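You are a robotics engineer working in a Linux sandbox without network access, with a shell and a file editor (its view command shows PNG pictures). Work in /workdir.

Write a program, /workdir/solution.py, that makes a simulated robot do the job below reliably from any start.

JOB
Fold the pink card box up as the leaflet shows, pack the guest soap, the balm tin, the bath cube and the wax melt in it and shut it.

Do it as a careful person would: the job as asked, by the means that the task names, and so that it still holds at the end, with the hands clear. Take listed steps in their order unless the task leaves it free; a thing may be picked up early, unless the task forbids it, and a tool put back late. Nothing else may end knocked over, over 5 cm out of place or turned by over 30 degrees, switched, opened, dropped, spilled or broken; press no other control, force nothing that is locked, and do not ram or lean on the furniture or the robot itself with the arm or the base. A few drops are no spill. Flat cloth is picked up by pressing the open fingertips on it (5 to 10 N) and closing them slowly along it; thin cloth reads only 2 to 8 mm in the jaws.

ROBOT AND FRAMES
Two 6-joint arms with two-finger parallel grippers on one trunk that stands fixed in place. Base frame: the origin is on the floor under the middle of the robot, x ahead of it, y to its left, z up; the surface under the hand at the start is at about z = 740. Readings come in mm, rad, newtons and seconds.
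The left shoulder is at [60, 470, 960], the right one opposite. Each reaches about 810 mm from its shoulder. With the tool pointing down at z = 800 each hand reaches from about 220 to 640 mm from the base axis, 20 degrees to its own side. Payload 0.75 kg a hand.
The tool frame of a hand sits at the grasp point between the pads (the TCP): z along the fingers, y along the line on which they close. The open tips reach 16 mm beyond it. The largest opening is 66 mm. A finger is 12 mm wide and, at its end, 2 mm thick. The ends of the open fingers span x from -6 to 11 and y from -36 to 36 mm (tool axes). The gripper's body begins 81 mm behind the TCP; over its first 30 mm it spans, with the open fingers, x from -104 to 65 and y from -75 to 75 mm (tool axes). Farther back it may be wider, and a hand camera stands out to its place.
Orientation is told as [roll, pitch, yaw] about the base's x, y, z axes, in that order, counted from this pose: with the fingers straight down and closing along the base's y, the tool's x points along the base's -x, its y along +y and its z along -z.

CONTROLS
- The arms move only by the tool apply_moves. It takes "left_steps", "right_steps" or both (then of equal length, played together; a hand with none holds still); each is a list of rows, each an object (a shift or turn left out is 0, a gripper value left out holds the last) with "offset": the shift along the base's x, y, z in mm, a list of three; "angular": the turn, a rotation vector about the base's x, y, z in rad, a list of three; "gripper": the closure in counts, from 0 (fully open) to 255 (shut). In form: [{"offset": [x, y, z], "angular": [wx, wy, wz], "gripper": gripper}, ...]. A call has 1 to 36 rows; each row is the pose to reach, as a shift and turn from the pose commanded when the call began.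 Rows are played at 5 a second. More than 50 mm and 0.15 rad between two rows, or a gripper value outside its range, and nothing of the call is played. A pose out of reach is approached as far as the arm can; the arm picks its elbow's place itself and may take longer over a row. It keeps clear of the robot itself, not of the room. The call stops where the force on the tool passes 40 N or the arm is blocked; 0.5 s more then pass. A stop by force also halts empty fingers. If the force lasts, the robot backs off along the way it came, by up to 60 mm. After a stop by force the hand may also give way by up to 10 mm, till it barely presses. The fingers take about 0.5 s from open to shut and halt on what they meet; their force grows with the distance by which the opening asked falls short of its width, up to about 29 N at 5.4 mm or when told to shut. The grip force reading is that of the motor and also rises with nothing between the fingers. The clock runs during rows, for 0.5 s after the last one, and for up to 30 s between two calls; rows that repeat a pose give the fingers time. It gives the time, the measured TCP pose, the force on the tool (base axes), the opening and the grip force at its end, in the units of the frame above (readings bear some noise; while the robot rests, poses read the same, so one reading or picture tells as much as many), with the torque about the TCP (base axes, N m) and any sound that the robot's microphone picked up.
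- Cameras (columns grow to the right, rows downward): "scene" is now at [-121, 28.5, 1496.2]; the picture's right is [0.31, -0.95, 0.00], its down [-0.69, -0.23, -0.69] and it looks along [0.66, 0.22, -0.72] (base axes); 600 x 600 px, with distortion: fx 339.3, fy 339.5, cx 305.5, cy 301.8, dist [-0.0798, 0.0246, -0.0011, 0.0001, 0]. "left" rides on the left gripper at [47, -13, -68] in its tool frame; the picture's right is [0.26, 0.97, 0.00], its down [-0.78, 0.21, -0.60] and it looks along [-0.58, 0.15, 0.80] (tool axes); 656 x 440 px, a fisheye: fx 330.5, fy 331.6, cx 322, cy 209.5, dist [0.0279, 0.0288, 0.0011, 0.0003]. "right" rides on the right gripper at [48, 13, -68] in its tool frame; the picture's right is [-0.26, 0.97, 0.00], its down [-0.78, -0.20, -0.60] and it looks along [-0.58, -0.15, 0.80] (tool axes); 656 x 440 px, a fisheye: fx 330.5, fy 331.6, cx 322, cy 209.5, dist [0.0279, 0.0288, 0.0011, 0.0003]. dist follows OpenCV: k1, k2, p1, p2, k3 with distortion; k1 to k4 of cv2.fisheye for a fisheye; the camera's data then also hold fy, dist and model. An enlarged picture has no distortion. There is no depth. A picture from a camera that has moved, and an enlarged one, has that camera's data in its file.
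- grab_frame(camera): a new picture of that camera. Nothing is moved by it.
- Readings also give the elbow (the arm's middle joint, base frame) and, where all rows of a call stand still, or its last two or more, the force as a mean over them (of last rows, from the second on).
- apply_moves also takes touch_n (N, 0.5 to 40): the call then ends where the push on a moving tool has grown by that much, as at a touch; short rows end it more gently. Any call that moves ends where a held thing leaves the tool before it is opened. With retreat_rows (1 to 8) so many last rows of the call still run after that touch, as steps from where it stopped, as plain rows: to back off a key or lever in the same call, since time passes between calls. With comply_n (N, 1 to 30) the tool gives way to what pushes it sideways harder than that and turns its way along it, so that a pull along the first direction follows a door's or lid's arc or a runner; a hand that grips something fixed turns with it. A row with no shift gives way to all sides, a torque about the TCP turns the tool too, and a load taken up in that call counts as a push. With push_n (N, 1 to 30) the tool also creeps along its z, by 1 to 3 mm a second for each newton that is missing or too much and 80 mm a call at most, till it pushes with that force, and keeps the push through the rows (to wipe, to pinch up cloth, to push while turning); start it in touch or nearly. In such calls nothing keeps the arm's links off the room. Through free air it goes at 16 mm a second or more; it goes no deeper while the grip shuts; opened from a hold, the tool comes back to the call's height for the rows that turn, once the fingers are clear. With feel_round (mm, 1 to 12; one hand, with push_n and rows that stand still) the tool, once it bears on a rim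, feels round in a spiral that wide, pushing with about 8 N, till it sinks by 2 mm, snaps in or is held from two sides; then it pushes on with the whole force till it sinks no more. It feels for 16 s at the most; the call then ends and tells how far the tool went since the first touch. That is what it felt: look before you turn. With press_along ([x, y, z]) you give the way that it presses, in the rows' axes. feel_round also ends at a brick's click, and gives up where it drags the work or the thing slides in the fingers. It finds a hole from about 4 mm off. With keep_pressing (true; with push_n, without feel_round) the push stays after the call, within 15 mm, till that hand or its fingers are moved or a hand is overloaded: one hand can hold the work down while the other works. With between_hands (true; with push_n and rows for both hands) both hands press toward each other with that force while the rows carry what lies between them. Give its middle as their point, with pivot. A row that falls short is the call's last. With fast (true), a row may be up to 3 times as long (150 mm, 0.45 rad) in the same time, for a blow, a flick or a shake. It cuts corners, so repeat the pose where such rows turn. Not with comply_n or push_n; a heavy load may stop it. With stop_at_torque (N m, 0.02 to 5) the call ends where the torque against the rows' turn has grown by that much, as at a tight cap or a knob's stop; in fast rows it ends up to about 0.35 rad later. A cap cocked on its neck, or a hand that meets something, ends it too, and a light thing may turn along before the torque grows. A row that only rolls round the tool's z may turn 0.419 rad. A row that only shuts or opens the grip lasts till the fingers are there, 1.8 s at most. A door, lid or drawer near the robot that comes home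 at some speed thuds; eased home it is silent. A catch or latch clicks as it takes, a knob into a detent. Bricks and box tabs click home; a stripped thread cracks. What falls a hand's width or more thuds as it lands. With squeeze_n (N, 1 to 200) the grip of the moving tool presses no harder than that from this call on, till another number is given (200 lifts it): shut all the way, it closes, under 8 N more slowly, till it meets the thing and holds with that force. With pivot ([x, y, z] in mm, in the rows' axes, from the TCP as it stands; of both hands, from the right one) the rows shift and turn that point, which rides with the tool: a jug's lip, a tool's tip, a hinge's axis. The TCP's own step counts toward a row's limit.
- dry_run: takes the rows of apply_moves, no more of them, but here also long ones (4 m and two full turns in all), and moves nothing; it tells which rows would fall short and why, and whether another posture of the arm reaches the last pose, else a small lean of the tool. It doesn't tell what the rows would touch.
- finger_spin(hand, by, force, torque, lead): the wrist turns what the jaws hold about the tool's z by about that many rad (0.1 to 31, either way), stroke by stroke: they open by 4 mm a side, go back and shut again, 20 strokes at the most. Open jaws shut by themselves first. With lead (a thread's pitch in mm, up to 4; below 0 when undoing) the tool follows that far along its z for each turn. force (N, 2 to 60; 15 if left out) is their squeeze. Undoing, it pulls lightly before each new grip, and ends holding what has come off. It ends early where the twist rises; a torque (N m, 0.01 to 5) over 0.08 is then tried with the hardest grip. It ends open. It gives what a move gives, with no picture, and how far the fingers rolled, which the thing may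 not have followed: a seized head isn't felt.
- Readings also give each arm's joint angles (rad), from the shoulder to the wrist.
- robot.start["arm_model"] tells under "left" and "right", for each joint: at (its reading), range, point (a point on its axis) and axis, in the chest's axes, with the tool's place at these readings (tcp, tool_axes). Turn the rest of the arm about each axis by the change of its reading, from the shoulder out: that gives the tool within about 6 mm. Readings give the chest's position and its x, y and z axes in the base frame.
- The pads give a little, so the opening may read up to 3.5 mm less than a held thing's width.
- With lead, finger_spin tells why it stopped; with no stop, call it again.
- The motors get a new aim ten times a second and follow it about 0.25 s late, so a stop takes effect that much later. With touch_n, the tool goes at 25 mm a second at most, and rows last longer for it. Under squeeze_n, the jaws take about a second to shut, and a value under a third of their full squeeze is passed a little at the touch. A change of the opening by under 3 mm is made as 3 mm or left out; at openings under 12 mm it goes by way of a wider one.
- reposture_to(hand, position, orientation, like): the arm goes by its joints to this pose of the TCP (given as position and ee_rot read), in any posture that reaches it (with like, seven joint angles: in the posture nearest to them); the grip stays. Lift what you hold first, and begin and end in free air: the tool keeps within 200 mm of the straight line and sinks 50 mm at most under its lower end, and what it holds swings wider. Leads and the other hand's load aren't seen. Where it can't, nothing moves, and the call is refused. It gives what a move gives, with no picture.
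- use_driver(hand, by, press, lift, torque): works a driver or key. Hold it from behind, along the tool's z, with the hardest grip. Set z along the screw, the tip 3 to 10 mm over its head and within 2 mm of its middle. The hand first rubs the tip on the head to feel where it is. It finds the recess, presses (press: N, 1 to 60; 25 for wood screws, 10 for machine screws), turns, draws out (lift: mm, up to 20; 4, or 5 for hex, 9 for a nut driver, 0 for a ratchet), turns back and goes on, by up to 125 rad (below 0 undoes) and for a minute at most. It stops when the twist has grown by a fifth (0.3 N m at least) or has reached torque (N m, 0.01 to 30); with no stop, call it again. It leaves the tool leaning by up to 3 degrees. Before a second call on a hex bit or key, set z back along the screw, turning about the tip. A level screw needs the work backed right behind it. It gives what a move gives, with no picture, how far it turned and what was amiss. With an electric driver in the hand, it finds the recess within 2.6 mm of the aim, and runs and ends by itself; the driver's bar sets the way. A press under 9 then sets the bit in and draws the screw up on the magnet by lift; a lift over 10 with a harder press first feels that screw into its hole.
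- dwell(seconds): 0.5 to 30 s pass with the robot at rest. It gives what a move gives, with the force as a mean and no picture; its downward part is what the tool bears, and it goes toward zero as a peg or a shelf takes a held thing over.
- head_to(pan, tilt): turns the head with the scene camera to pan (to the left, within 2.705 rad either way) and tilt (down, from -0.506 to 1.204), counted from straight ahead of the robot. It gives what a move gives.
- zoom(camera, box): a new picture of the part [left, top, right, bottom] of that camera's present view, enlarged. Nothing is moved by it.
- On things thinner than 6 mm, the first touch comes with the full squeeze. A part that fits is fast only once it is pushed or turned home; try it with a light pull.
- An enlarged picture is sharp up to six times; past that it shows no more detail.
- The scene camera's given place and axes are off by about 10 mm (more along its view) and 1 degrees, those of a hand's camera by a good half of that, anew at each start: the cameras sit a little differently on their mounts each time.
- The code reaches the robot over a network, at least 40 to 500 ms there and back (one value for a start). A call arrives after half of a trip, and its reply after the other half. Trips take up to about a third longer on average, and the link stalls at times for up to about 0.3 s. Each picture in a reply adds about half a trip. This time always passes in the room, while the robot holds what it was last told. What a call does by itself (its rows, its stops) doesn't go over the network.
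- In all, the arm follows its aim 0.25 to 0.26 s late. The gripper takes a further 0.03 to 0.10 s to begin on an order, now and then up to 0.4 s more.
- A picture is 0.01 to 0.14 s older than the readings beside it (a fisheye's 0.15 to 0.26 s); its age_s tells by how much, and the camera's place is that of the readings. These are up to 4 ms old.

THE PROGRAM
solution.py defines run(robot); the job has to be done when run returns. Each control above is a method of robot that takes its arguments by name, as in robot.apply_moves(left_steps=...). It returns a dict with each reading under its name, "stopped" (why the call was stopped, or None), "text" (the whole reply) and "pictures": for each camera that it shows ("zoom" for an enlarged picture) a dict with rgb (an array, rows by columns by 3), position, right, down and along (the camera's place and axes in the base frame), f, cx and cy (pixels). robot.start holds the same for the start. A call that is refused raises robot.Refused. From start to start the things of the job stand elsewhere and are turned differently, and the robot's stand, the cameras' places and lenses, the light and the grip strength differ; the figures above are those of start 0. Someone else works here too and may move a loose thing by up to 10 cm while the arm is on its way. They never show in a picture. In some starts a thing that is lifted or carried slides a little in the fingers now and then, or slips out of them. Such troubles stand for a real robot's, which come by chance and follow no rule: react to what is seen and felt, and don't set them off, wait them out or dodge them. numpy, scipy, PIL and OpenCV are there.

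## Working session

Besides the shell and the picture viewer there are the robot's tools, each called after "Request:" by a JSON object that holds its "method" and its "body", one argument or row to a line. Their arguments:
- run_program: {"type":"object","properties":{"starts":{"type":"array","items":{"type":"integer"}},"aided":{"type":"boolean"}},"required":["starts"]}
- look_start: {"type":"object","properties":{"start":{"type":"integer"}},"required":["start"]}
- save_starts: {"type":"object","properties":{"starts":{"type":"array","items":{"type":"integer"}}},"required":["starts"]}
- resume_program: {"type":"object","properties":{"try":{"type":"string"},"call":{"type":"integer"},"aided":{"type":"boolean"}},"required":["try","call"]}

Start 0 reads:
time_s: 0.0
left_position: [348.8, 350.3, 1059.0]
left_ee_rot: [0.009, 0.018, -0.002]
left_contact_force: [0.0, 0.0, 0.2]
left_moment: [-0.02, -0.04, -0.02]
left_width: 66.0
left_finger_force: 0.0
left_joint angles: [0.394, -0.141, 0.0, 1.735, -0.002, 1.569, 0.393]
left_elbow: [75.1, 464.0, 1265.1]
right_position: [349.3, -38.1, 1030.2]
right_ee_rot: [-0.019, 0.014, 0.007]
right_contact_force: [0.4, 1.0, 1.0]
right_moment: [-0.02, 0.02, 0.0]
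right_width: 66.0
right_finger_force: 0.3
right_joint angles: [0.981, 0.672, 0.0, 0.654, 0.002, 1.84, 0.972]
right_elbow: [190.3, -276.0, 1158.2]
chest position: [0.1, -0.0, 959.9]
chest axes: [[1.0, 0.0, 0.0], [0.0, 1.0, 0.0], [0.0, 0.0, 1.0]]
head pan, tilt: [0.321, 0.81]
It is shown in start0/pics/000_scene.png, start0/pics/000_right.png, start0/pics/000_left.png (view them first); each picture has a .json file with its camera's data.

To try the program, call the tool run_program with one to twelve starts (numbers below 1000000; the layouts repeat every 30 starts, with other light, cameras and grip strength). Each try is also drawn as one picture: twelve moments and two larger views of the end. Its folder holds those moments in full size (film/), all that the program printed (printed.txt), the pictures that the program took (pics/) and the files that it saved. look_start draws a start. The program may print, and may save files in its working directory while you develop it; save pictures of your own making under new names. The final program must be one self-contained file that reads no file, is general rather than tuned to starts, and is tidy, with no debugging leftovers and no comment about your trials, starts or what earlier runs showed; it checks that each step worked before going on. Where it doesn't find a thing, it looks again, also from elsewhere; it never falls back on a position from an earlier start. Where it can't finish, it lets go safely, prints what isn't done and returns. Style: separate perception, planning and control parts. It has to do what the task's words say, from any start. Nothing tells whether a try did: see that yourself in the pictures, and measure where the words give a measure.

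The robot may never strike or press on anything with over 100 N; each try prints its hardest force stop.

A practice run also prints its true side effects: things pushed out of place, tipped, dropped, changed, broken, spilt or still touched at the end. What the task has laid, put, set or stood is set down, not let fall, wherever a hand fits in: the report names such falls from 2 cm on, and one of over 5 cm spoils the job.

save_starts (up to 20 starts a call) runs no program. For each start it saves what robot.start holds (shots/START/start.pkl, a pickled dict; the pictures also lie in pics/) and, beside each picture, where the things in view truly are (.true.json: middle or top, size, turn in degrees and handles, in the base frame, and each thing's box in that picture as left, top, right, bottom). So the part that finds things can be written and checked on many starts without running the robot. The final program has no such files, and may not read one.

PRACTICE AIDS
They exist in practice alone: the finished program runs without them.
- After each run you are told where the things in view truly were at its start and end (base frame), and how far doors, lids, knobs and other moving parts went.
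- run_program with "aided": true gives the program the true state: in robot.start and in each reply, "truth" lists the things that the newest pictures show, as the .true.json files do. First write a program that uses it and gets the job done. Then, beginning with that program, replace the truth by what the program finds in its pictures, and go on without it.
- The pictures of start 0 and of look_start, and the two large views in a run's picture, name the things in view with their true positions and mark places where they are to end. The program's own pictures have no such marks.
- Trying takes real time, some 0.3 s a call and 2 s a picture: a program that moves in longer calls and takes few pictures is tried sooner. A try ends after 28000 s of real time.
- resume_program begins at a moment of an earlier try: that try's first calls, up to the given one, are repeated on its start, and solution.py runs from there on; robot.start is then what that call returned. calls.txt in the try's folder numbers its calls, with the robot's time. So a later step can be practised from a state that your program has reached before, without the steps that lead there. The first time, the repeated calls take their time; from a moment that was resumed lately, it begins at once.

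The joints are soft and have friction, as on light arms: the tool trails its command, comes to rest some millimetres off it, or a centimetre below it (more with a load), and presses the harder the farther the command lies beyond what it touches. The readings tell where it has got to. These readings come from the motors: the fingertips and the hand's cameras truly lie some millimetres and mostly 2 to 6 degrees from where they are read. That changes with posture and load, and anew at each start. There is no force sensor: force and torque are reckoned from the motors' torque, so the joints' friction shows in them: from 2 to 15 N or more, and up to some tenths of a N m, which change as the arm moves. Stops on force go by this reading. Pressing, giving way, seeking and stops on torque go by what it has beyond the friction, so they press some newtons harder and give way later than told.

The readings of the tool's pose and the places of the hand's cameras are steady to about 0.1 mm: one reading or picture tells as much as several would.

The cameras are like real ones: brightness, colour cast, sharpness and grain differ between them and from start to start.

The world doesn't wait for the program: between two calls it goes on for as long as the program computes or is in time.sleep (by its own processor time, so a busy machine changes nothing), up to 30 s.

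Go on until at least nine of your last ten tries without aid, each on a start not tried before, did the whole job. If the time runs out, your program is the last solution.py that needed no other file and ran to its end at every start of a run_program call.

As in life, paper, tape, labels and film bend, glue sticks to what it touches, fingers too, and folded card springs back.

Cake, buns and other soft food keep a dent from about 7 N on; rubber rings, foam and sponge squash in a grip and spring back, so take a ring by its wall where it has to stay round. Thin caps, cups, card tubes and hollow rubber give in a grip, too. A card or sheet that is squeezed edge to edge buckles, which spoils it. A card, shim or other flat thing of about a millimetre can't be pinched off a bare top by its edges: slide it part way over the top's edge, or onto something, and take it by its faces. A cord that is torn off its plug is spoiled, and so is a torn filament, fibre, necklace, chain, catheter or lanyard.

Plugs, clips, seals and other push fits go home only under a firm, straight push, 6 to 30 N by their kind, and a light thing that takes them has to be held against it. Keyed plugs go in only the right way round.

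```bash
cd /workdir && ls -laR . | head -50 && cat start0/pics/*.json
```

```text
.:
total 16
drwxr-xr-x  4 agent agent 4096 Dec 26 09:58 .
drwxr-xr-x 22 root  root  4096 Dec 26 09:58 ..
drwxr-xr-x  2 agent agent 4096 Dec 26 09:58 pics
drwxr-xr-x  3 agent agent 4096 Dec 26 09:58 start0

./pics:
total 8
drwxr-xr-x 2 agent agent 4096 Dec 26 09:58 .
drwxr-xr-x 4 agent agent 4096 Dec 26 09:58 ..

./start0:
total 12
drwxr-xr-x 3 agent agent 4096 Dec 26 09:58 .
drwxr-xr-x 4 agent agent 4096 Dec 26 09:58 ..
drwxr-xr-x 2 agent agent 4096 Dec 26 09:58 pics

./start0/pics:
total 1456
drwxr-xr-x 2 agent agent   4096 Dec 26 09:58 .
drwxr-xr-x 3 agent agent   4096 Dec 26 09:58 ..
-rw-r--r-- 1 agent agent    269 Jan  1  1970 000_left.json
-rw-r--r-- 1 agent agent 425702 Jan  1  1970 000_left.png
-rw-r--r-- 1 agent agent    271 Jan  1  1970 000_right.json
-rw-r--r-- 1 agent agent 431581 Jan  1  1970 000_right.png
-rw-r--r-- 1 agent agent    274 Jan  1  1970 000_scene.json
-rw-r--r-- 1 agent agent 607268 Jan  1  1970 000_scene.png
{"position": [302.6, 337.0, 1127.1], "right": [-0.2577, 0.9661, 0.0125], "down": [0.7847, 0.2017, 0.5861], "along": [0.5638, 0.1609, -0.8101], "f": 330.5, "cx": 322.0, "cy": 209.5, "fy": 331.6, "dist": [0.0279, 0.0288, 0.0011, 0.0003], "model": "fisheye", "age_s": 0.2}{"position": [303.0, -25.0, 1099.0], "right": [0.2453, 0.9692, -0.0225], "down": [0.7849, -0.1848, 0.5915], "along": [0.5691, -0.1628, -0.806], "f": 330.5, "cx": 322.0, "cy": 209.5, "fy": 331.6, "dist": [0.0279, 0.0288, 0.0011, 0.0003], "model": "fisheye", "age_s": 0.18}{"position": [-121.0, 28.5, 1496.2], "right": [0.3149, -0.9491, 0.0], "down": [-0.6868, -0.2279, -0.6902], "along": [0.655, 0.2173, -0.7237], "f": 339.3, "cx": 305.5, "cy": 301.8, "fy": 339.5, "dist": [-0.0798, 0.0246, -0.0011, 0.0001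, 0], "model": "radial", "age_s": 0.091}
```

View /workdir/start0/pics/000_scene.png

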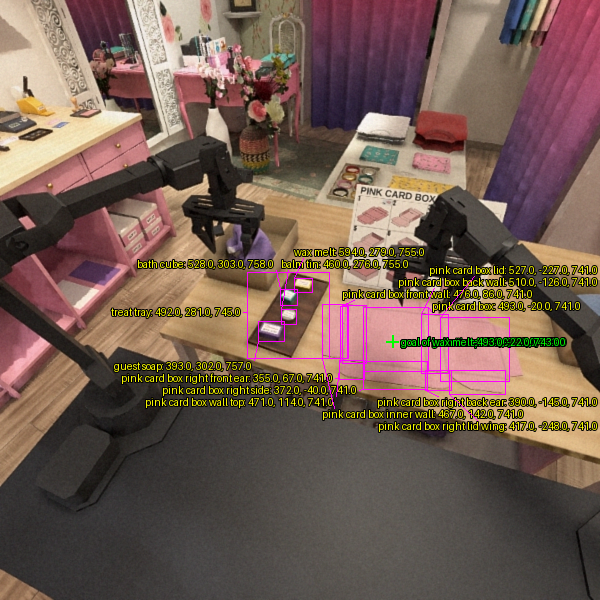

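View /workdir/start0/pics/000_right.png

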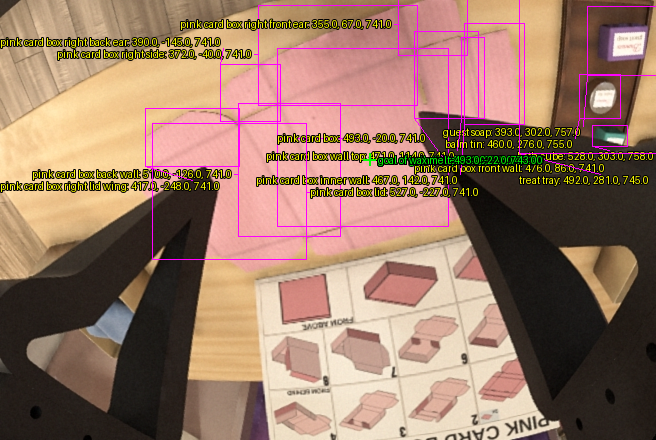

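View /workdir/start0/pics/000_left.png

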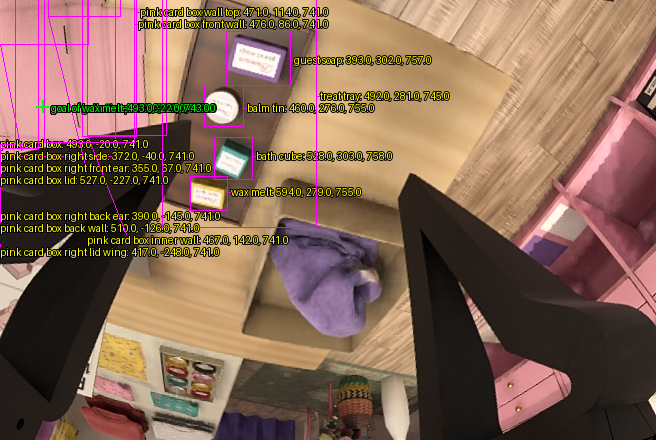

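Request:
{"method": "save_starts", "body": {
  "starts": [0,1,2,3,4,5,6,7,8,9,10,11,12,13,14,15,16,17,18,19]
}}

```text
shots/0: start.pkl, pics/000_scene.true.json, pics/000_right.true.json, pics/000_left.true.json
shots/1: start.pkl, pics/000_scene.true.json, pics/000_right.true.json, pics/000_left.true.json
shots/2: start.pkl, pics/000_scene.true.json, pics/000_right.true.json, pics/000_left.true.json
shots/3: start.pkl, pics/000_scene.true.json, pics/000_right.true.json, pics/000_left.true.json
shots/4: start.pkl, pics/000_scene.true.json, pics/000_right.true.json, pics/000_left.true.json
shots/5: start.pkl, pics/000_scene.true.json, pics/000_right.true.json, pics/000_left.true.json
shots/6: start.pkl, pics/000_scene.true.json, pics/000_right.true.json, pics/000_left.true.json
shots/7: start.pkl, pics/000_scene.true.json, pics/000_right.true.json, pics/000_left.true.json
shots/8: start.pkl, pics/000_scene.true.json, pics/000_right.true.json, pics/000_left.true.json
shots/9: start.pkl, pics/000_scene.true.json, pics/000_right.true.json, pics/000_left.true.json
shots/10: start.pkl, pics/000_scene.true.json, pics/000_right.true.json, pics/000_left.true.json
shots/11: start.pkl, pics/000_scene.true.json, pics/000_right.true.json, pics/000_left.true.json
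shots/12: start.pkl, pics/000_scene.true.json, pics/000_right.true.json, pics/000_left.true.json
shots/13: start.pkl, pics/000_scene.true.json, pics/000_right.true.json, pics/000_left.true.json
shots/14: start.pkl, pics/000_scene.true.json, pics/000_right.true.json, pics/000_left.true.json
shots/15: start.pkl, pics/000_scene.true.json, pics/000_right.true.json, pics/000_left.true.json
shots/16: start.pkl, pics/000_scene.true.json, pics/000_right.true.json, pics/000_left.true.json
shots/17: start.pkl, pics/000_scene.true.json, pics/000_right.true.json, pics/000_left.true.json
shots/18: start.pkl, pics/000_scene.true.json, pics/000_right.true.json, pics/000_left.true.json
shots/19: start.pkl, pics/000_scene.true.json, pics/000_right.true.json, pics/000_left.true.json
```

```bash
cd /workdir && ls -R shots | head -40; nproc; free -g; python3 -c "import sys; print(sys.version)"; pip list 2>/dev/null
```

```text
shots:
0
1
10
11
12
13
14
15
16
17
18
19
2
3
4
5
6
7
8
9

shots/0:
pics
start.pkl

shots/0/pics:
000_left.json
000_left.png
000_left.true.json
000_right.json
000_right.png
000_right.true.json
000_scene.json
000_scene.png
000_scene.true.json

shots/1:
pics
start.pkl
2
               total        used        free      shared  buff/cache   available
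Mem:               3           0           3           0           0           3
Swap:              0           0           0
3.13.15 (main, Aug  5 2026, 12:25:43) [GCC 15.3.0]
```

Request:
{"method": "save_starts", "body": {
  "starts": [20,21,22,23,24,25,26,27,28,29]
}}

```text
shots/20: start.pkl, pics/000_scene.true.json, pics/000_right.true.json, pics/000_left.true.json
shots/21: start.pkl, pics/000_scene.true.json, pics/000_right.true.json, pics/000_left.true.json
shots/22: start.pkl, pics/000_scene.true.json, pics/000_right.true.json, pics/000_left.true.json
shots/23: start.pkl, pics/000_scene.true.json, pics/000_right.true.json, pics/000_left.true.json
shots/24: start.pkl, pics/000_scene.true.json, pics/000_right.true.json, pics/000_left.true.json
shots/25: start.pkl, pics/000_scene.true.json, pics/000_right.true.json, pics/000_left.true.json
shots/26: start.pkl, pics/000_scene.true.json, pics/000_right.true.json, pics/000_left.true.json
shots/27: start.pkl, pics/000_scene.true.json, pics/000_right.true.json, pics/000_left.true.json
shots/28: start.pkl, pics/000_scene.true.json, pics/000_right.true.json, pics/000_left.true.json
shots/29: start.pkl, pics/000_scene.true.json, pics/000_right.true.json, pics/000_left.true.json
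```

```bash
cd /workdir && cat shots/0/pics/000_scene.true.json; echo; python3 -c "
import pickle
d=pickle.load(open('shots/0/start.pkl','rb'))
for k,v in d.items():
    if k=='pictures':
        for c,p in v.items(): print(c,{a:(b.shape if a=='rgb' else b) for a,b in p.items()})
    else: print(k,':',v)
"; python3 -c "
import cv2, numpy, scipy, PIL; print(cv2.__version__, numpy.__version__, scipy.__version__, PIL.__version__)
try:
    import matplotlib; print('mpl')
except Exception as e: print(e)"
```

```text
{"time_s": 0.0, "things": [{"name": "pink card box", "centre": [493.0, -20.0, 741.0], "size": [193.0, 163.0, 3.0], "yaw": -171.0, "tilt": 0, "foot_top_z": [740.0, 743.0], "box": [363, 307, 428, 371]}, {"name": "guest soap", "centre": [393.0, 302.0, 757.0], "size": [60.0, 40.0, 22.0], "yaw": -89.0, "tilt": 0, "foot_top_z": [746.0, 768.0], "box": [258, 321, 284, 341]}, {"name": "pink card box inside", "top": [493.0, -22.0, 743.0], "size": [166.0, 126.0], "yaw": -171.0}, {"name": "balm tin", "centre": [460.0, 276.0, 755.0], "size": [42.0, 42.0, 19.0], "yaw": -93.0, "tilt": 0, "foot_top_z": [746.0, 765.0], "box": [281, 309, 296, 324]}, {"name": "bath cube", "centre": [528.0, 303.0, 758.0], "size": [38.0, 38.0, 24.0], "yaw": -100.0, "tilt": 0, "foot_top_z": [746.0, 770.0], "box": [280, 289, 297, 305]}, {"name": "wax melt", "centre": [594.0, 279.0, 755.0], "size": [50.0, 36.0, 18.0], "yaw": -87.0, "tilt": 0, "foot_top_z": [746.0, 764.0], "box": [294, 278, 312, 292]}, {"name": "pink card box right side", "centre": [372.0, -40.0, 741.0], "moves": "turns", "axis": [-0.16, 0.99, 0.0], "pivot": [398.0, -36.0, 741.0], "now": 0.0, "shut_open": [90.0, 0.0], "box": [363, 361, 427, 389]}, {"name": "pink card box right front ear", "centre": [355.0, 67.0, 741.0], "handles": [[356.0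, 90.0, 741.0]], "moves": "turns", "axis": [0.99, 0.16, 0.0], "pivot": [359.0, 37.0, 741.0], "now": -0.0, "shut_open": [90.0, 0.0], "box": [339, 360, 364, 379]}, {"name": "pink card box right back ear", "centre": [390.0, -145.0, 741.0], "handles": [[397.0, -166.0, 741.0]], "moves": "turns", "axis": [-0.99, -0.16, 0.0], "pivot": [384.0, -117.0, 741.0], "now": 0.0, "shut_open": [90.0, 0.0], "box": [425, 370, 451, 390]}, {"name": "pink card box front wall", "centre": [476.0, 86.0, 741.0], "moves": "turns", "axis": [0.99, 0.16, 0.0], "pivot": [480.0, 60.0, 741.0], "now": -0.0, "shut_open": [90.0, 0.0], "box": [342, 305, 366, 363]}, {"name": "pink card box back wall", "centre": [510.0, -126.0, 741.0], "moves": "turns", "axis": [-0.99, -0.16, 0.0], "pivot": [506.0, -101.0, 741.0], "now": -0.0, "shut_open": [90.0, 0.0], "box": [421, 314, 448, 373]}, {"name": "pink card box wall top", "centre": [471.0, 114.0, 741.0], "moves": "turns", "axis": [0.99, 0.16, 0.0], "pivot": [472.0, 111.0, 741.0], "now": -0.0, "shut_open": [90.0, 0.0], "box": [340, 306, 348, 358]}, {"name": "treat tray", "centre": [492.0, 281.0, 745.0], "size": [130.0, 300.0, 11.0], "yaw": -93.0, "tilt": 0, "foot_top_z": [740.0, 751.0], "box": [247, 272, 329, 358]}, {"name": "pink card box inner wall", "centre": [467.0, 142.0, 741.0], "handles": [[464.0, 159.0, 741.0]], "moves": "turns", "axis": [0.99, 0.16, 0.0], "pivot": [471.0, 118.0, 741.0], "now": -0.0, "shut_open": [90.0, 0.0], "box": [322, 304, 347, 358]}, {"name": "pink card box right lid wing", "centre": [417.0, -248.0, 741.0], "handles": [[404.0, -262.0, 741.0]], "moves": "turns", "axis": [-0.16, 0.99, 0.0], "pivot": [436.0, -241.0, 741.0], "now": 0.0, "shut_open": [90.0, 0.0], "box": [449, 370, 505, 394]}, {"name": "pink card box lid", "centre": [527.0, -227.0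, 741.0], "moves": "turns", "axis": [-0.99, -0.16, 0.0], "pivot": [514.0, -151.0, 741.0], "now": 0.0, "shut_open": [90.0, 0.0], "box": [440, 317, 509, 381]}]}
stopped : None
text : time_s: 0.0
left_position: [348.8, 350.3, 1059.0]
left_ee_rot: [0.009, 0.018, -0.002]
left_contact_force: [0.0, 0.0, 0.2]
left_moment: [-0.02, -0.04, -0.02]
left_width: 66.0
left_finger_force: 0.0
left_joint angles: [0.394, -0.141, 0.0, 1.735, -0.002, 1.569, 0.393]
left_elbow: [75.1, 464.0, 1265.1]
right_position: [349.3, -38.1, 1030.2]
right_ee_rot: [-0.019, 0.014, 0.007]
right_contact_force: [0.4, 1.0, 1.0]
right_moment: [-0.02, 0.02, 0.0]
right_width: 66.0
right_finger_force: 0.3
right_joint angles: [0.981, 0.672, 0.0, 0.654, 0.002, 1.84, 0.972]
right_elbow: [190.3, -276.0, 1158.2]
chest position: [0.1, -0.0, 959.9]
chest axes: [[1.0, 0.0, 0.0], [0.0, 1.0, 0.0], [0.0, 0.0, 1.0]]
head pan, tilt: [0.321, 0.81]
time_s : 0.0
left_position : [348.8, 350.3, 1059.0]
left_ee_rot : [0.009, 0.018, -0.002]
left_contact_force : [0.0, 0.0, 0.2]
left_moment : [-0.02, -0.04, -0.02]
left_width : 66.0
left_finger_force : 0.0
left_joint angles : [0.394, -0.141, 0.0, 1.735, -0.002, 1.569, 0.393]
left_elbow : [75.1, 464.0, 1265.1]
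right_position : [349.3, -38.1, 1030.2]
right_ee_rot : [-0.019, 0.014, 0.007]
right_contact_force : [0.4, 1.0, 1.0]
right_moment : [-0.02, 0.02, 0.0]
right_width : 66.0
right_finger_force : 0.3
right_joint angles : [0.981, 0.672, 0.0, 0.654, 0.002, 1.84, 0.972]
right_elbow : [190.3, -276.0, 1158.2]
chest position : [0.1, -0.0, 959.9]
chest axes : [[1.0, 0.0, 0.0], [0.0, 1.0, 0.0], [0.0, 0.0, 1.0]]
head pan, tilt : [0.321, 0.81]
scene {'position': array([-121. ,   28.5, 1496.2]), 'right': array([ 0.3149, -0.9491,  0.    ]), 'down': array([-0.6868, -0.2279, -0.6902]), 'along': array([ 0.655 ,  0.2173, -0.7237]), 'f': 339.3, 'cx': 305.5, 'cy': 301.8, 'fy': 339.5, 'dist': array([-0.0798,  0.0246, -0.0011,  0.0001,  0.    ]), 'model': 'radial', 'age_s': 0.091, 'rgb': (600, 600, 3)}
right {'position': array([ 303.,  -25., 1099.]), 'right': array([ 0.2453,  0.9692, -0.0225]), 'down': array([ 0.7849, -0.1848,  0.5915]), 'along': array([ 0.5691, -0.1628, -0.806 ]), 'f': 330.5, 'cx': 322.0, 'cy': 209.5, 'fy': 331.6, 'dist': array([0.0279, 0.0288, 0.0011, 0.0003]), 'model': 'fisheye', 'age_s': 0.18, 'rgb': (440, 656, 3)}
left {'position': array([ 302.6,  337. , 1127.1]), 'right': array([-0.2577,  0.9661,  0.0125]), 'down': array([0.7847, 0.2017, 0.5861]), 'along': array([ 0.5638,  0.1609, -0.8101]), 'f': 330.5, 'cx': 322.0, 'cy': 209.5, 'fy': 331.6, 'dist': array([0.0279, 0.0288, 0.0011, 0.0003]), 'model': 'fisheye', 'age_s': 0.2, 'rgb': (440, 656, 3)}
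arm_model : {'left': {'at': [0.39375, -0.14102, 0.0, 1.73416, -0.00087, 1.56923, 0.39183], 'range': [[-3.05433, 3.05433], [-1.81514, 1.22173], [0.0, 0.0], [0.03491, 3.10669], [-3.05433, 3.05433], [-1.8326, 2.19911], [-3.05433, 3.05433]], 'point': [[60.0, 470.0, -48.0], [60.0, 470.0, 0.0], [60.0, 470.0, 0.0], [75.5, 463.6, 305.4], [260.1, 386.9, 301.0], [352.5, 348.5, 298.7], [350.5, 349.4, 194.0]], 'axis': [[0.0, 0.0, -1.0], [0.3836, 0.9235, 0.0], [0.0, 0.0, 0.0], [0.3836, 0.9235, 0.0], [-0.9233, 0.3835, 0.0222], [0.3836, 0.9235, 0.001], [0.0187, -0.0088, 0.9998]], 'slides': [False, False, False, False, False, False, False], 'tcp': [348.8, 350.3, 99.0], 'tool_axes': [[-0.9998, 0.001, 0.0179], [0.0012, 1.0, 0.0088], [-0.0179, 0.0088, -0.9998]]}, 'right': {'at': [0.98, 0.67265, 0.0, 0.65467, 0.00105, 1.83905, 0.9718], 'range': [[-3.05433, 3.05433], [-1.81514, 1.22173], [0.0, 0.0], [0.03491, 3.10669], [-3.05433, 3.05433], [-1.8326, 2.19911], [-3.05433, 3.05433]], 'point': [[60.0, -470.0, -48.1], [60.0, -470.0, 0.0], [60.0, -470.0, 0.0], [190.0, -276.1, 197.6], [298.2, -114.9, 245.8], [352.2, -34.3, 269.9], [350.7, -36.4, 165.2]], 'axis': [[0.0, 0.0, 1.0], [-0.8305, 0.557, 0.0], [0.0, 0.0, 0.0], [-0.8305, 0.557, 0.0], [0.5405, 0.806, 0.2412], [-0.8307, 0.5568, 0.001], [-0.0146, -0.02, -0.9997]], 'slides': [False, False, False, False, False, False, False], 'tcp': [349.4, -38.3, 70.2], 'tool_axes': [[-0.9999, -0.0076, 0.014], [-0.0079, 0.9998, -0.0199], [-0.0138, -0.02, -0.9997]]}}
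4.12.0 2.3.5 1.16.1 12.3.0
No module named 'matplotlib'
```

```bash
cd /workdir && mkdir -p tmp && python3 -c "
from PIL import Image
import numpy as np
for k in range(3):
    W=Image.new('RGB',(1600,1000))
    for i in range(10):
        s=k*10+i
        im=Image.open(f'shots/{s}/pics/000_scene.png').crop((100,100,600,500)).resize((400,320))
        W.paste(im,((i%4)*400,(i//4)*330))
    W.save(f'tmp/ov{k}.png')
"
python3 -c "
import json
for s in range(30):
    th={}
    for c in ['scene','left','right']:
        for t in json.load(open(f'/workdir/shots/{s}/pics/000_{c}.true.json'))['things']: th[t['name']]=t
    print(s, [(n[:9],th[n]['centre'],th[n]['size'],th[n]['yaw']) for n in ['pink card box','treat tray'] if n in th])
    print('    ', [(n[:9],th[n]['centre'],th[n]['size'],th[n]['yaw']) for n in ['guest soap','balm tin','bath cube','wax melt'] if n in th])
    print('    ', [n for n in th if not n.startswith('pink card box') and n not in ['guest soap','balm tin','bath cube','wax melt','treat tray']], [n[14:] for n in th if 'side' in n or 'wing' in n])
"
```

```text
0 [('pink card', [493.0, -20.0, 741.0], [193.0, 163.0, 3.0], -171.0), ('treat tra', [492.0, 281.0, 745.0], [130.0, 300.0, 11.0], -93.0)]
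     [('guest soa', [393.0, 302.0, 757.0], [60.0, 40.0, 22.0], -89.0), ('balm tin', [460.0, 276.0, 755.0], [42.0, 42.0, 19.0], -93.0), ('bath cube', [528.0, 303.0, 758.0], [38.0, 38.0, 24.0], -100.0), ('wax melt', [594.0, 279.0, 755.0], [50.0, 36.0, 18.0], -87.0)]
     [] ['inside', 'right side', 'right lid wing']
1 [('pink card', [468.0, -6.0, 741.0], [193.0, 163.0, 3.0], 172.0), ('treat tra', [427.0, 323.0, 745.0], [130.0, 300.0, 11.0], -93.0)]
     [('guest soa', [328.0, 344.0, 757.0], [60.0, 40.0, 22.0], -89.0), ('balm tin', [395.0, 319.0, 755.0], [42.0, 42.0, 19.0], -93.0), ('bath cube', [462.0, 345.0, 758.0], [38.0, 38.0, 24.0], -100.0), ('wax melt', [529.0, 322.0, 755.0], [50.0, 36.0, 18.0], -87.0)]
     [] ['inside', 'right side', 'right lid wing']
2 [('pink card', [438.0, -58.0, 741.0], [193.0, 163.0, 3.0], 169.0), ('treat tra', [538.0, 280.0, 745.0], [130.0, 300.0, 11.0], 85.0)]
     [('guest soa', [637.0, 255.0, 757.0], [60.0, 40.0, 22.0], 89.0), ('balm tin', [571.0, 283.0, 755.0], [42.0, 42.0, 19.0], 85.0), ('bath cube', [502.0, 259.0, 758.0], [38.0, 38.0, 24.0], 78.0), ('wax melt', [436.0, 285.0, 755.0], [50.0, 36.0, 18.0], 91.0)]
     ['purple t-shirt'] ['inside', 'right side', 'right lid wing']
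3 [('pink card', [418.0, -46.0, 741.0], [193.0, 163.0, 3.0], 174.0), ('treat tra', [443.0, 266.0, 745.0], [130.0, 300.0, 11.0], -84.0)]
     [('guest soa', [341.0, 271.0, 757.0], [60.0, 40.0, 22.0], -80.0), ('balm tin', [411.0, 257.0, 755.0], [42.0, 42.0, 19.0], -84.0), ('bath cube', [474.0, 294.0, 758.0], [38.0, 38.0, 24.0], -91.0), ('wax melt', [543.0, 281.0, 755.0], [50.0, 36.0, 18.0], -78.0)]
     ['purple t-shirt', 'returns basket'] ['inside', 'right side']
4 [('pink card', [402.0, -102.0, 741.0], [193.0, 163.0, 3.0], -177.0), ('treat tra', [430.0, 226.0, 745.0], [130.0, 300.0, 11.0], -95.0)]
     [('guest soa', [331.0, 250.0, 757.0], [60.0, 40.0, 22.0], -91.0), ('balm tin', [397.0, 222.0, 755.0], [42.0, 42.0, 19.0], -95.0), ('bath cube', [465.0, 247.0, 758.0], [38.0, 38.0, 24.0], -102.0), ('wax melt', [532.0, 222.0, 755.0], [50.0, 36.0, 18.0], -89.0)]
     ['purple t-shirt', 'returns basket'] ['inside', 'right side']
5 [('pink card', [441.0, -62.0, 741.0], [193.0, 163.0, 3.0], -158.0), ('treat tra', [490.0, 267.0, 745.0], [130.0, 300.0, 11.0], -80.0)]
     [('guest soa', [389.0, 265.0, 757.0], [60.0, 40.0, 22.0], -76.0), ('balm tin', [459.0, 255.0, 755.0], [42.0, 42.0, 19.0], -80.0), ('bath cube', [519.0, 296.0, 758.0], [38.0, 38.0, 24.0], -87.0), ('wax melt', [590.0, 289.0, 755.0], [50.0, 36.0, 18.0], -74.0)]
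     [] ['inside', 'right side', 'left side']
6 [('pink card', [420.0, -54.0, 741.0], [193.0, 163.0, 3.0], 152.0)]
     [('guest soa', [350.0, 292.0, 757.0], [60.0, 40.0, 22.0], -86.0), ('balm tin', [419.0, 271.0, 755.0], [42.0, 42.0, 19.0], -90.0), ('bath cube', [484.0, 301.0, 758.0], [38.0, 38.0, 24.0], -97.0), ('wax melt', [552.0, 282.0, 755.0], [50.0, 36.0, 18.0], -84.0)]
     [] ['inside', 'right side', 'left side', 'right lid wing']
7 [('pink card', [408.0, -66.0, 741.0], [193.0, 163.0, 3.0], -180.0), ('treat tra', [493.0, 232.0, 745.0], [130.0, 300.0, 11.0], -95.0)]
     [('guest soa', [395.0, 257.0, 757.0], [60.0, 40.0, 22.0], -91.0), ('balm tin', [461.0, 229.0, 755.0], [42.0, 42.0, 19.0], -95.0), ('bath cube', [529.0, 253.0, 758.0], [38.0, 38.0, 24.0], -102.0), ('wax melt', [595.0, 227.0, 755.0], [50.0, 36.0, 18.0], -89.0)]
     ['purple t-shirt', 'returns basket'] ['inside', 'right side']
8 [('pink card', [289.0, -251.0, 741.0], [193.0, 163.0, 3.0], 125.0), ('treat tra', [528.0, 35.0, 745.0], [130.0, 300.0, 11.0], -34.0)]
     [('guest soa', [459.0, -39.0, 757.0], [60.0, 40.0, 22.0], -30.0), ('balm tin', [515.0, 5.0, 755.0], [42.0, 42.0, 19.0], -34.0), ('bath cube', [527.0, 77.0, 758.0], [38.0, 38.0, 24.0], -41.0), ('wax melt', [581.0, 122.0, 755.0], [50.0, 36.0, 18.0], -28.0)]
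     [] ['inside', 'left side', 'right side']
9 [('pink card', [462.0, -11.0, 741.0], [193.0, 163.0, 3.0], -174.0), ('treat tra', [485.0, 279.0, 745.0], [130.0, 300.0, 11.0], -87.0)]
     [('guest soa', [384.0, 289.0, 757.0], [60.0, 40.0, 22.0], -83.0), ('balm tin', [453.0, 271.0, 755.0], [42.0, 42.0, 19.0], -87.0), ('bath cube', [517.0, 305.0, 758.0], [38.0, 38.0, 24.0], -94.0), ('wax melt', [586.0, 289.0, 755.0], [50.0, 36.0, 18.0], -81.0)]
     [] ['inside', 'right side', 'right lid wing']
10 [('pink card', [436.0, -37.0, 741.0], [193.0, 163.0, 3.0], 176.0), ('treat tra', [497.0, 263.0, 745.0], [130.0, 300.0, 11.0], -99.0)]
     [('guest soa', [401.0, 294.0, 757.0], [60.0, 40.0, 22.0], -95.0), ('balm tin', [465.0, 262.0, 755.0], [42.0, 42.0, 19.0], -99.0), ('bath cube', [534.0, 281.0, 758.0], [38.0, 38.0, 24.0], -106.0), ('wax melt', [599.0, 251.0, 755.0], [50.0, 36.0, 18.0], -93.0)]
     [] ['inside', 'right side', 'right lid wing']
11 [('pink card', [440.0, -47.0, 741.0], [193.0, 163.0, 3.0], 160.0), ('treat tra', [441.0, 272.0, 745.0], [130.0, 300.0, 11.0], -96.0)]
     [('guest soa', [343.0, 299.0, 757.0], [60.0, 40.0, 22.0], -92.0), ('balm tin', [408.0, 270.0, 755.0], [42.0, 42.0, 19.0], -96.0), ('bath cube', [477.0, 293.0, 758.0], [38.0, 38.0, 24.0], -103.0), ('wax melt', [543.0, 265.0, 755.0], [50.0, 36.0, 18.0], -90.0)]
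     [] ['inside', 'right side', 'right lid wing']
12 [('pink card', [406.0, -98.0, 741.0], [193.0, 163.0, 3.0], 161.0), ('treat tra', [448.0, 214.0, 745.0], [130.0, 300.0, 11.0], -92.0)]
     [('guest soa', [349.0, 233.0, 757.0], [60.0, 40.0, 22.0], -88.0), ('balm tin', [416.0, 209.0, 755.0], [42.0, 42.0, 19.0], -92.0), ('bath cube', [483.0, 236.0, 758.0], [38.0, 38.0, 24.0], -99.0), ('wax melt', [550.0, 214.0, 755.0], [50.0, 36.0, 18.0], -86.0)]
     [] ['inside', 'right side', 'left side']
13 [('pink card', [438.0, -22.0, 741.0], [193.0, 163.0, 3.0], -161.0), ('treat tra', [493.0, 284.0, 745.0], [130.0, 300.0, 11.0], -88.0)]
     [('guest soa', [393.0, 297.0, 757.0], [60.0, 40.0, 22.0], -84.0), ('balm tin', [461.0, 277.0, 755.0], [42.0, 42.0, 19.0], -88.0), ('bath cube', [526.0, 310.0, 758.0], [38.0, 38.0, 24.0], -95.0), ('wax melt', [595.0, 292.0, 755.0], [50.0, 36.0, 18.0], -82.0)]
     [] ['inside', 'right side', 'right lid wing']
14 [('pink card', [395.0, -88.0, 741.0], [193.0, 163.0, 3.0], -161.0), ('treat tra', [429.0, 229.0, 745.0], [130.0, 300.0, 11.0], -95.0)]
     [('guest soa', [331.0, 253.0, 757.0], [60.0, 40.0, 22.0], -91.0), ('balm tin', [397.0, 226.0, 755.0], [42.0, 42.0, 19.0], -95.0), ('bath cube', [465.0, 250.0, 758.0], [38.0, 38.0, 24.0], -102.0), ('wax melt', [531.0, 225.0, 755.0], [50.0, 36.0, 18.0], -89.0)]
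     [] ['inside', 'right side', 'left side']
15 [('pink card', [459.0, -57.0, 741.0], [193.0, 163.0, 3.0], -174.0), ('treat tra', [448.0, 255.0, 745.0], [130.0, 300.0, 11.0], -89.0)]
     [('guest soa', [348.0, 268.0, 757.0], [60.0, 40.0, 22.0], -85.0), ('balm tin', [416.0, 248.0, 755.0], [42.0, 42.0, 19.0], -89.0), ('bath cube', [482.0, 279.0, 758.0], [38.0, 38.0, 24.0], -96.0), ('wax melt', [550.0, 261.0, 755.0], [50.0, 36.0, 18.0], -83.0)]
     ['purple t-shirt'] ['inside', 'right side', 'right lid wing']
16 [('pink card', [434.0, -85.0, 741.0], [193.0, 163.0, 3.0], 167.0), ('treat tra', [438.0, 219.0, 745.0], [130.0, 300.0, 11.0], -89.0)]
     [('guest soa', [338.0, 232.0, 757.0], [60.0, 40.0, 22.0], -85.0), ('balm tin', [406.0, 212.0, 755.0], [42.0, 42.0, 19.0], -89.0), ('bath cube', [472.0, 243.0, 758.0], [38.0, 38.0, 24.0], -96.0), ('wax melt', [540.0, 225.0, 755.0], [50.0, 36.0, 18.0], -83.0)]
     [] ['inside', 'right side', 'right lid wing']
17 [('pink card', [472.0, -157.0, 741.0], [193.0, 163.0, 3.0], -177.0), ('treat tra', [439.0, 236.0, 745.0], [130.0, 300.0, 11.0], -87.0)]
     [('guest soa', [338.0, 247.0, 757.0], [60.0, 40.0, 22.0], -83.0), ('balm tin', [407.0, 228.0, 755.0], [42.0, 42.0, 19.0], -87.0), ('bath cube', [472.0, 262.0, 758.0], [38.0, 38.0, 24.0], -94.0), ('wax melt', [540.0, 245.0, 755.0], [50.0, 36.0, 18.0], -81.0)]
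     [] ['inside', 'right side', 'left side']
18 [('pink card', [485.0, -6.0, 741.0], [193.0, 163.0, 3.0], 169.0), ('treat tra', [485.0, 269.0, 745.0], [130.0, 300.0, 11.0], -99.0)]
     [('guest soa', [389.0, 300.0, 757.0], [60.0, 40.0, 22.0], -95.0), ('balm tin', [453.0, 268.0, 755.0], [42.0, 42.0, 19.0], -99.0), ('bath cube', [523.0, 287.0, 758.0], [38.0, 38.0, 24.0], -106.0), ('wax melt', [587.0, 257.0, 755.0], [50.0, 36.0, 18.0], -93.0)]
     ['purple t-shirt', 'returns basket'] ['inside', 'right side', 'right lid wing']
19 [('pink card', [472.0, -44.0, 741.0], [193.0, 163.0, 3.0], -176.0), ('treat tra', [499.0, 272.0, 745.0], [130.0, 300.0, 11.0], -89.0)]
     [('guest soa', [399.0, 286.0, 757.0], [60.0, 40.0, 22.0], -85.0), ('balm tin', [467.0, 265.0, 755.0], [42.0, 42.0, 19.0], -89.0), ('bath cube', [533.0, 297.0, 758.0], [38.0, 38.0, 24.0], -96.0), ('wax melt', [601.0, 278.0, 755.0], [50.0, 36.0, 18.0], -83.0)]
     [] ['inside', 'right side', 'right lid wing']
20 [('pink card', [463.0, -26.0, 741.0], [193.0, 163.0, 3.0], 168.0), ('treat tra', [478.0, 257.0, 745.0], [130.0, 300.0, 11.0], -91.0)]
     [('guest soa', [379.0, 274.0, 757.0], [60.0, 40.0, 22.0], -87.0), ('balm tin', [446.0, 251.0, 755.0], [42.0, 42.0, 19.0], -91.0), ('bath cube', [513.0, 280.0, 758.0], [38.0, 38.0, 24.0], -98.0), ('wax melt', [580.0, 259.0, 755.0], [50.0, 36.0, 18.0], -85.0)]
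     [] ['inside', 'right side', 'right lid wing']
21 [('pink card', [479.0, -20.0, 741.0], [193.0, 163.0, 3.0], -173.0)]
     [('guest soa', [389.0, 281.0, 757.0], [60.0, 40.0, 22.0], -87.0), ('balm tin', [456.0, 258.0, 755.0], [42.0, 42.0, 19.0], -91.0), ('bath cube', [523.0, 286.0, 758.0], [38.0, 38.0, 24.0], -98.0), ('wax melt', [590.0, 264.0, 755.0], [50.0, 36.0, 18.0], -85.0)]
     [] ['inside', 'right side', 'right lid wing', 'left side']
22 [('pink card', [472.0, -4.0, 741.0], [193.0, 163.0, 3.0], 179.0), ('treat tra', [479.0, 261.0, 745.0], [130.0, 300.0, 11.0], -92.0)]
     [('guest soa', [379.0, 281.0, 757.0], [60.0, 40.0, 22.0], -88.0), ('balm tin', [446.0, 256.0, 755.0], [42.0, 42.0, 19.0], -92.0), ('bath cube', [513.0, 284.0, 758.0], [38.0, 38.0, 24.0], -99.0), ('wax melt', [581.0, 261.0, 755.0], [50.0, 36.0, 18.0], -86.0)]
     [] ['inside', 'right side', 'right lid wing']
23 [('pink card', [446.0, 29.0, 741.0], [193.0, 163.0, 3.0], -178.0), ('treat tra', [416.0, 321.0, 745.0], [130.0, 300.0, 11.0], 81.0)]
     [('guest soa', [512.0, 289.0, 757.0], [60.0, 40.0, 22.0], 85.0), ('balm tin', [449.0, 322.0, 755.0], [42.0, 42.0, 19.0], 81.0), ('bath cube', [379.0, 303.0, 758.0], [38.0, 38.0, 24.0], 74.0), ('wax melt', [315.0, 333.0, 755.0], [50.0, 36.0, 18.0], 87.0)]
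     [] ['inside', 'right side', 'right lid wing']
24 [('pink card', [457.0, -28.0, 741.0], [193.0, 163.0, 3.0], -171.0), ('treat tra', [477.0, 258.0, 745.0], [130.0, 300.0, 11.0], -88.0)]
     [('guest soa', [376.0, 271.0, 757.0], [60.0, 40.0, 22.0], -84.0), ('balm tin', [445.0, 251.0, 755.0], [42.0, 42.0, 19.0], -88.0), ('bath cube', [510.0, 283.0, 758.0], [38.0, 38.0, 24.0], -95.0), ('wax melt', [578.0, 265.0, 755.0], [50.0, 36.0, 18.0], -82.0)]
     [] ['inside', 'right side', 'right lid wing']
25 [('pink card', [461.0, -90.0, 741.0], [193.0, 163.0, 3.0], 173.0), ('treat tra', [509.0, 228.0, 745.0], [130.0, 300.0, 11.0], -96.0)]
     [('guest soa', [411.0, 254.0, 757.0], [60.0, 40.0, 22.0], -92.0), ('balm tin', [477.0, 225.0, 755.0], [42.0, 42.0, 19.0], -96.0), ('bath cube', [545.0, 249.0, 758.0], [38.0, 38.0, 24.0], -103.0), ('wax melt', [611.0, 222.0, 755.0], [50.0, 36.0, 18.0], -90.0)]
     ['purple t-shirt', 'returns basket'] ['inside', 'right side']
26 [('pink card', [461.0, -64.0, 741.0], [193.0, 163.0, 3.0], -177.0), ('treat tra', [485.0, 257.0, 745.0], [130.0, 300.0, 11.0], -93.0)]
     [('guest soa', [386.0, 277.0, 757.0], [60.0, 40.0, 22.0], -89.0), ('balm tin', [453.0, 252.0, 755.0], [42.0, 42.0, 19.0], -93.0), ('bath cube', [520.0, 279.0, 758.0], [38.0, 38.0, 24.0], -100.0), ('wax melt', [587.0, 256.0, 755.0], [50.0, 36.0, 18.0], -87.0)]
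     ['purple t-shirt', 'returns basket'] ['inside', 'right side']
27 [('pink card', [432.0, -16.0, 741.0], [193.0, 163.0, 3.0], -171.0), ('treat tra', [501.0, 261.0, 745.0], [130.0, 300.0, 11.0], -89.0)]
     [('guest soa', [401.0, 275.0, 757.0], [60.0, 40.0, 22.0], -85.0), ('balm tin', [469.0, 254.0, 755.0], [42.0, 42.0, 19.0], -89.0), ('bath cube', [535.0, 286.0, 758.0], [38.0, 38.0, 24.0], -96.0), ('wax melt', [603.0, 268.0, 755.0], [50.0, 36.0, 18.0], -83.0)]
     [] ['inside', 'right side', 'right lid wing']
28 [('pink card', [463.0, -28.0, 741.0], [193.0, 163.0, 3.0], -162.0), ('treat tra', [476.0, 267.0, 745.0], [130.0, 300.0, 11.0], -94.0)]
     [('guest soa', [377.0, 290.0, 757.0], [60.0, 40.0, 22.0], -90.0), ('balm tin', [443.0, 264.0, 755.0], [42.0, 42.0, 19.0], -94.0), ('bath cube', [511.0, 289.0, 758.0], [38.0, 38.0, 24.0], -101.0), ('wax melt', [578.0, 264.0, 755.0], [50.0, 36.0, 18.0], -88.0)]
     [] ['inside', 'right side', 'left side']
29 [('pink card', [415.0, -64.0, 741.0], [193.0, 163.0, 3.0], 158.0)]
     [('guest soa', [350.0, 246.0, 757.0], [60.0, 40.0, 22.0], -86.0), ('balm tin', [418.0, 224.0, 755.0], [42.0, 42.0, 19.0], -90.0), ('bath cube', [484.0, 254.0, 758.0], [38.0, 38.0, 24.0], -97.0), ('wax melt', [552.0, 234.0, 755.0], [50.0, 36.0, 18.0], -84.0)]
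     [] ['inside', 'right side', 'right lid wing', 'left side']
```

View /workdir/tmp/ov0.png

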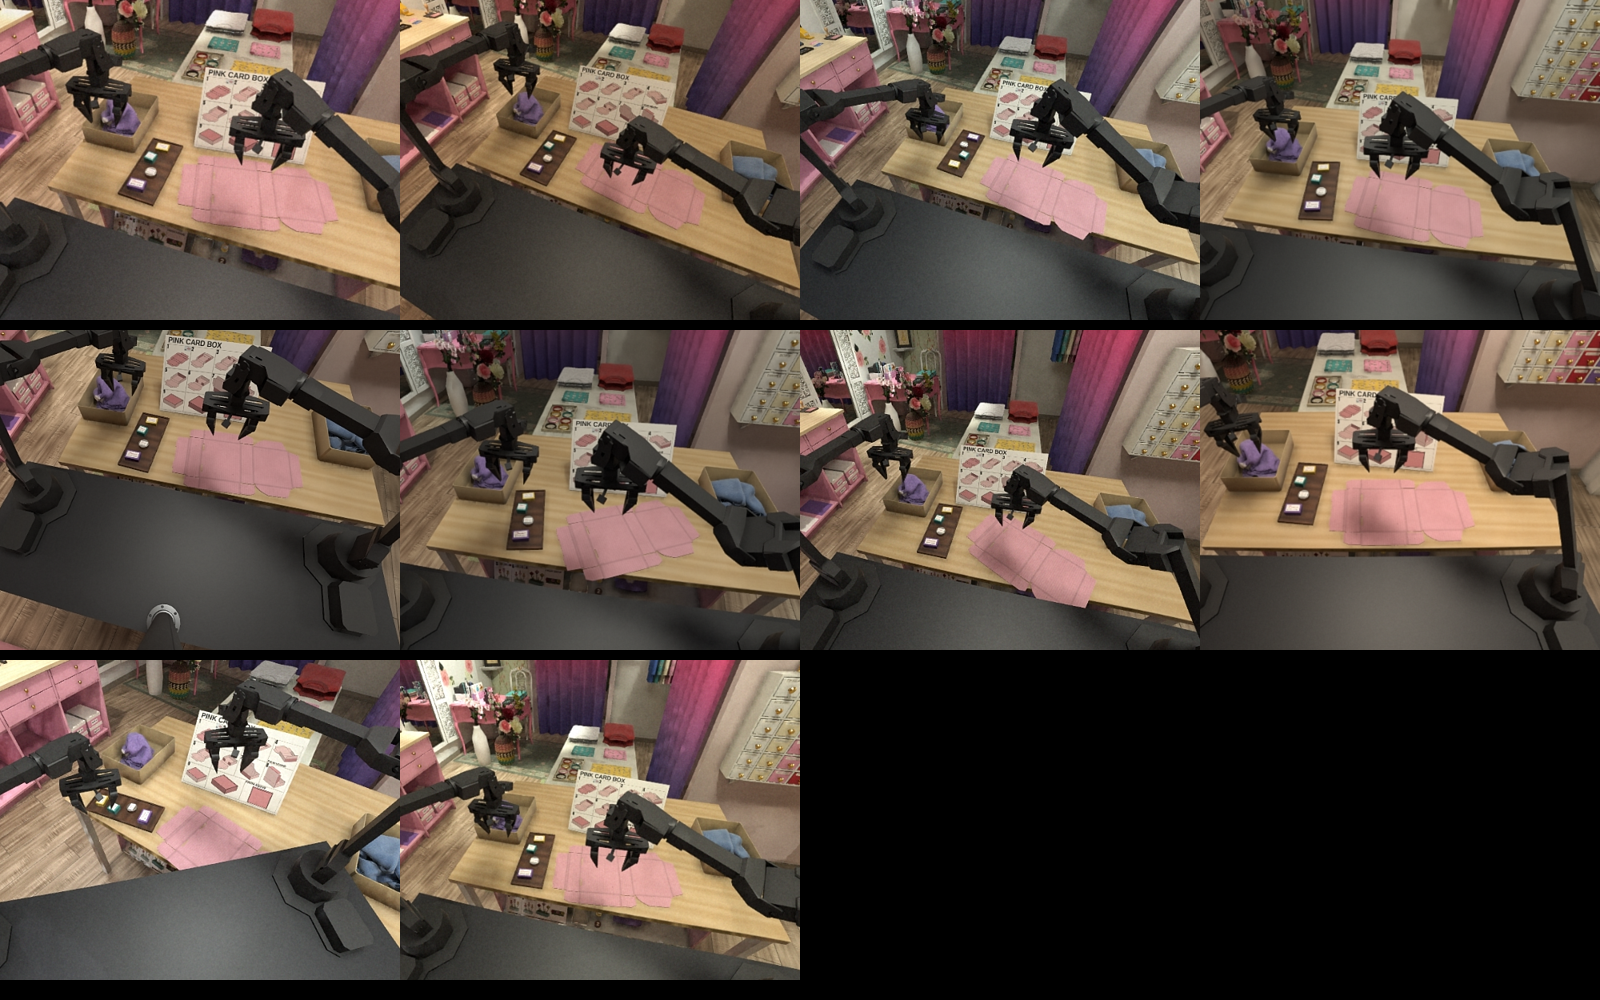

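View /workdir/tmp/ov1.png

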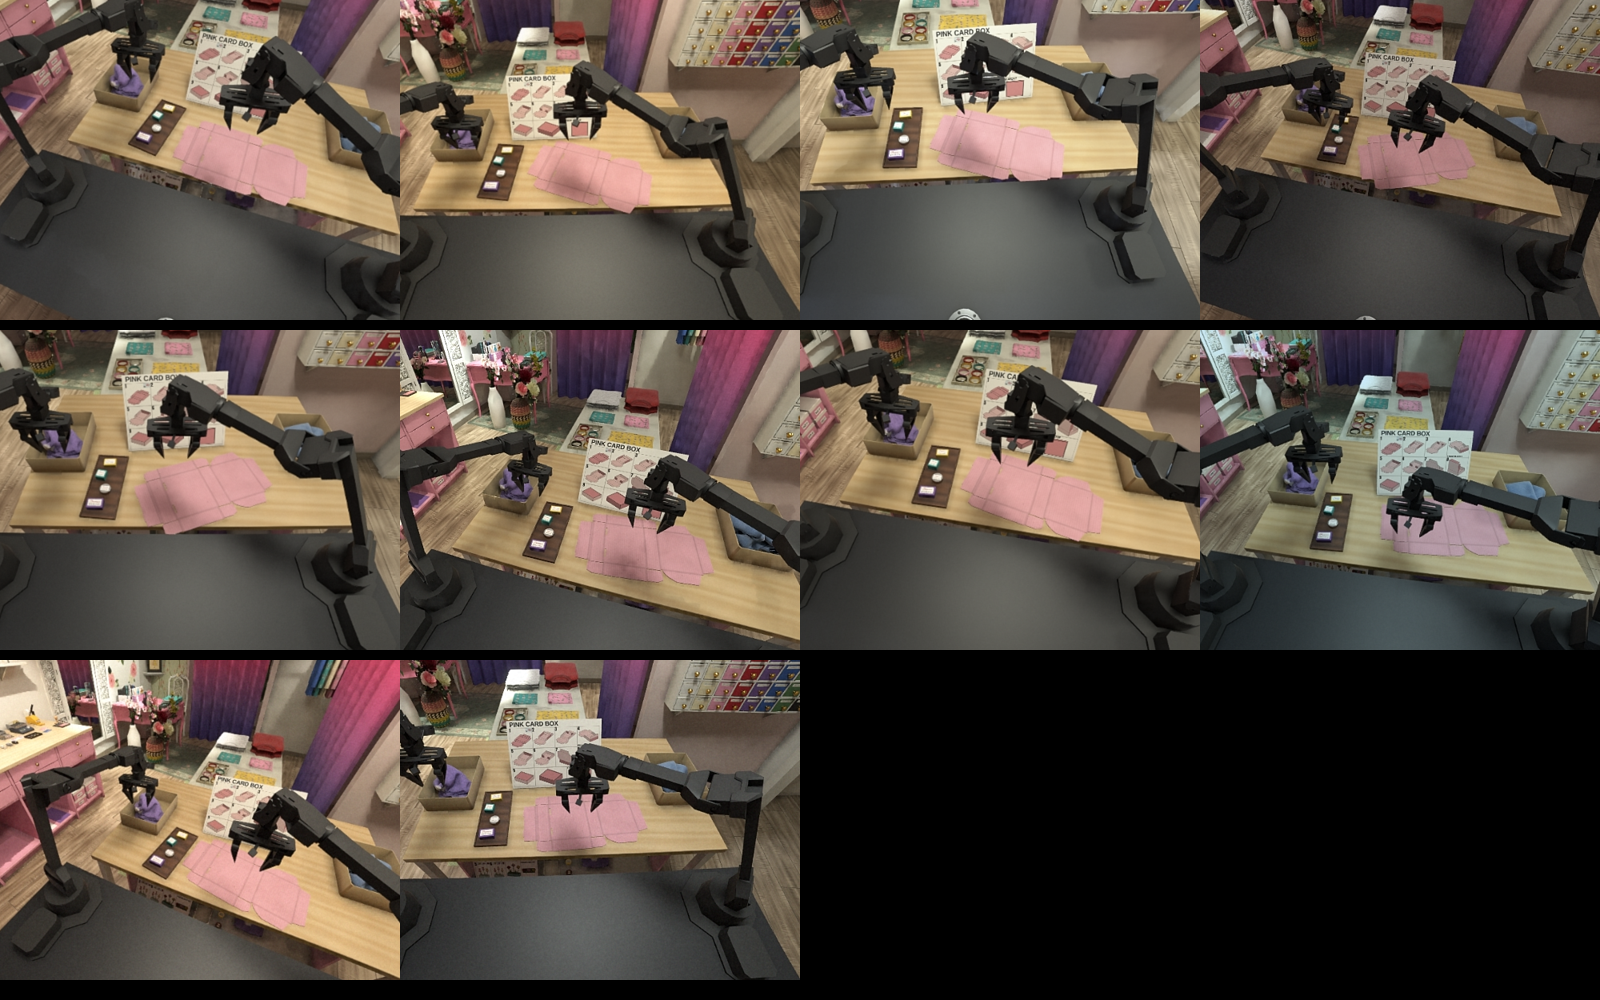

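```bash
cd /workdir && cat > solution.py <<'EOF'
import numpy as np, pickle
from PIL import Image
def run(robot):
    print([k for k in dir(robot) if not k.startswith('_')])
    print(robot.start.get('truth'))
    rows=[{"offset":[-5*i,-35*i,5*i]} for i in range(1,11)]
    r=robot.apply_moves(right_steps=rows)
    print(r['text']); print(r.keys(), r['pictures'].keys())
    r=robot.grab_frame(camera='scene')
    print(r['text'])
    r=robot.zoom(camera='scene',box=[345,175,515,295])
    print(r['text'], {k:(v if k!='rgb' else v.shape) for k,v in r['pictures']['zoom'].items()})
    r=robot.zoom(camera='scene',box=[350,180,430,240])
    r=robot.zoom(camera='scene',box=[420,180,500,250])
    r=robot.zoom(camera='scene',box=[345,225,435,295])
    r=robot.zoom(camera='scene',box=[415,230,505,300])
    r=robot.zoom(camera='scene',box=[310,270,540,430])
    r=robot.zoom(camera='scene',box=[310,290,410,390])
    r=robot.zoom(camera='scene',box=[430,300,530,400])
    print(r.get('truth'))
EOF
```

```text
(no output)
```

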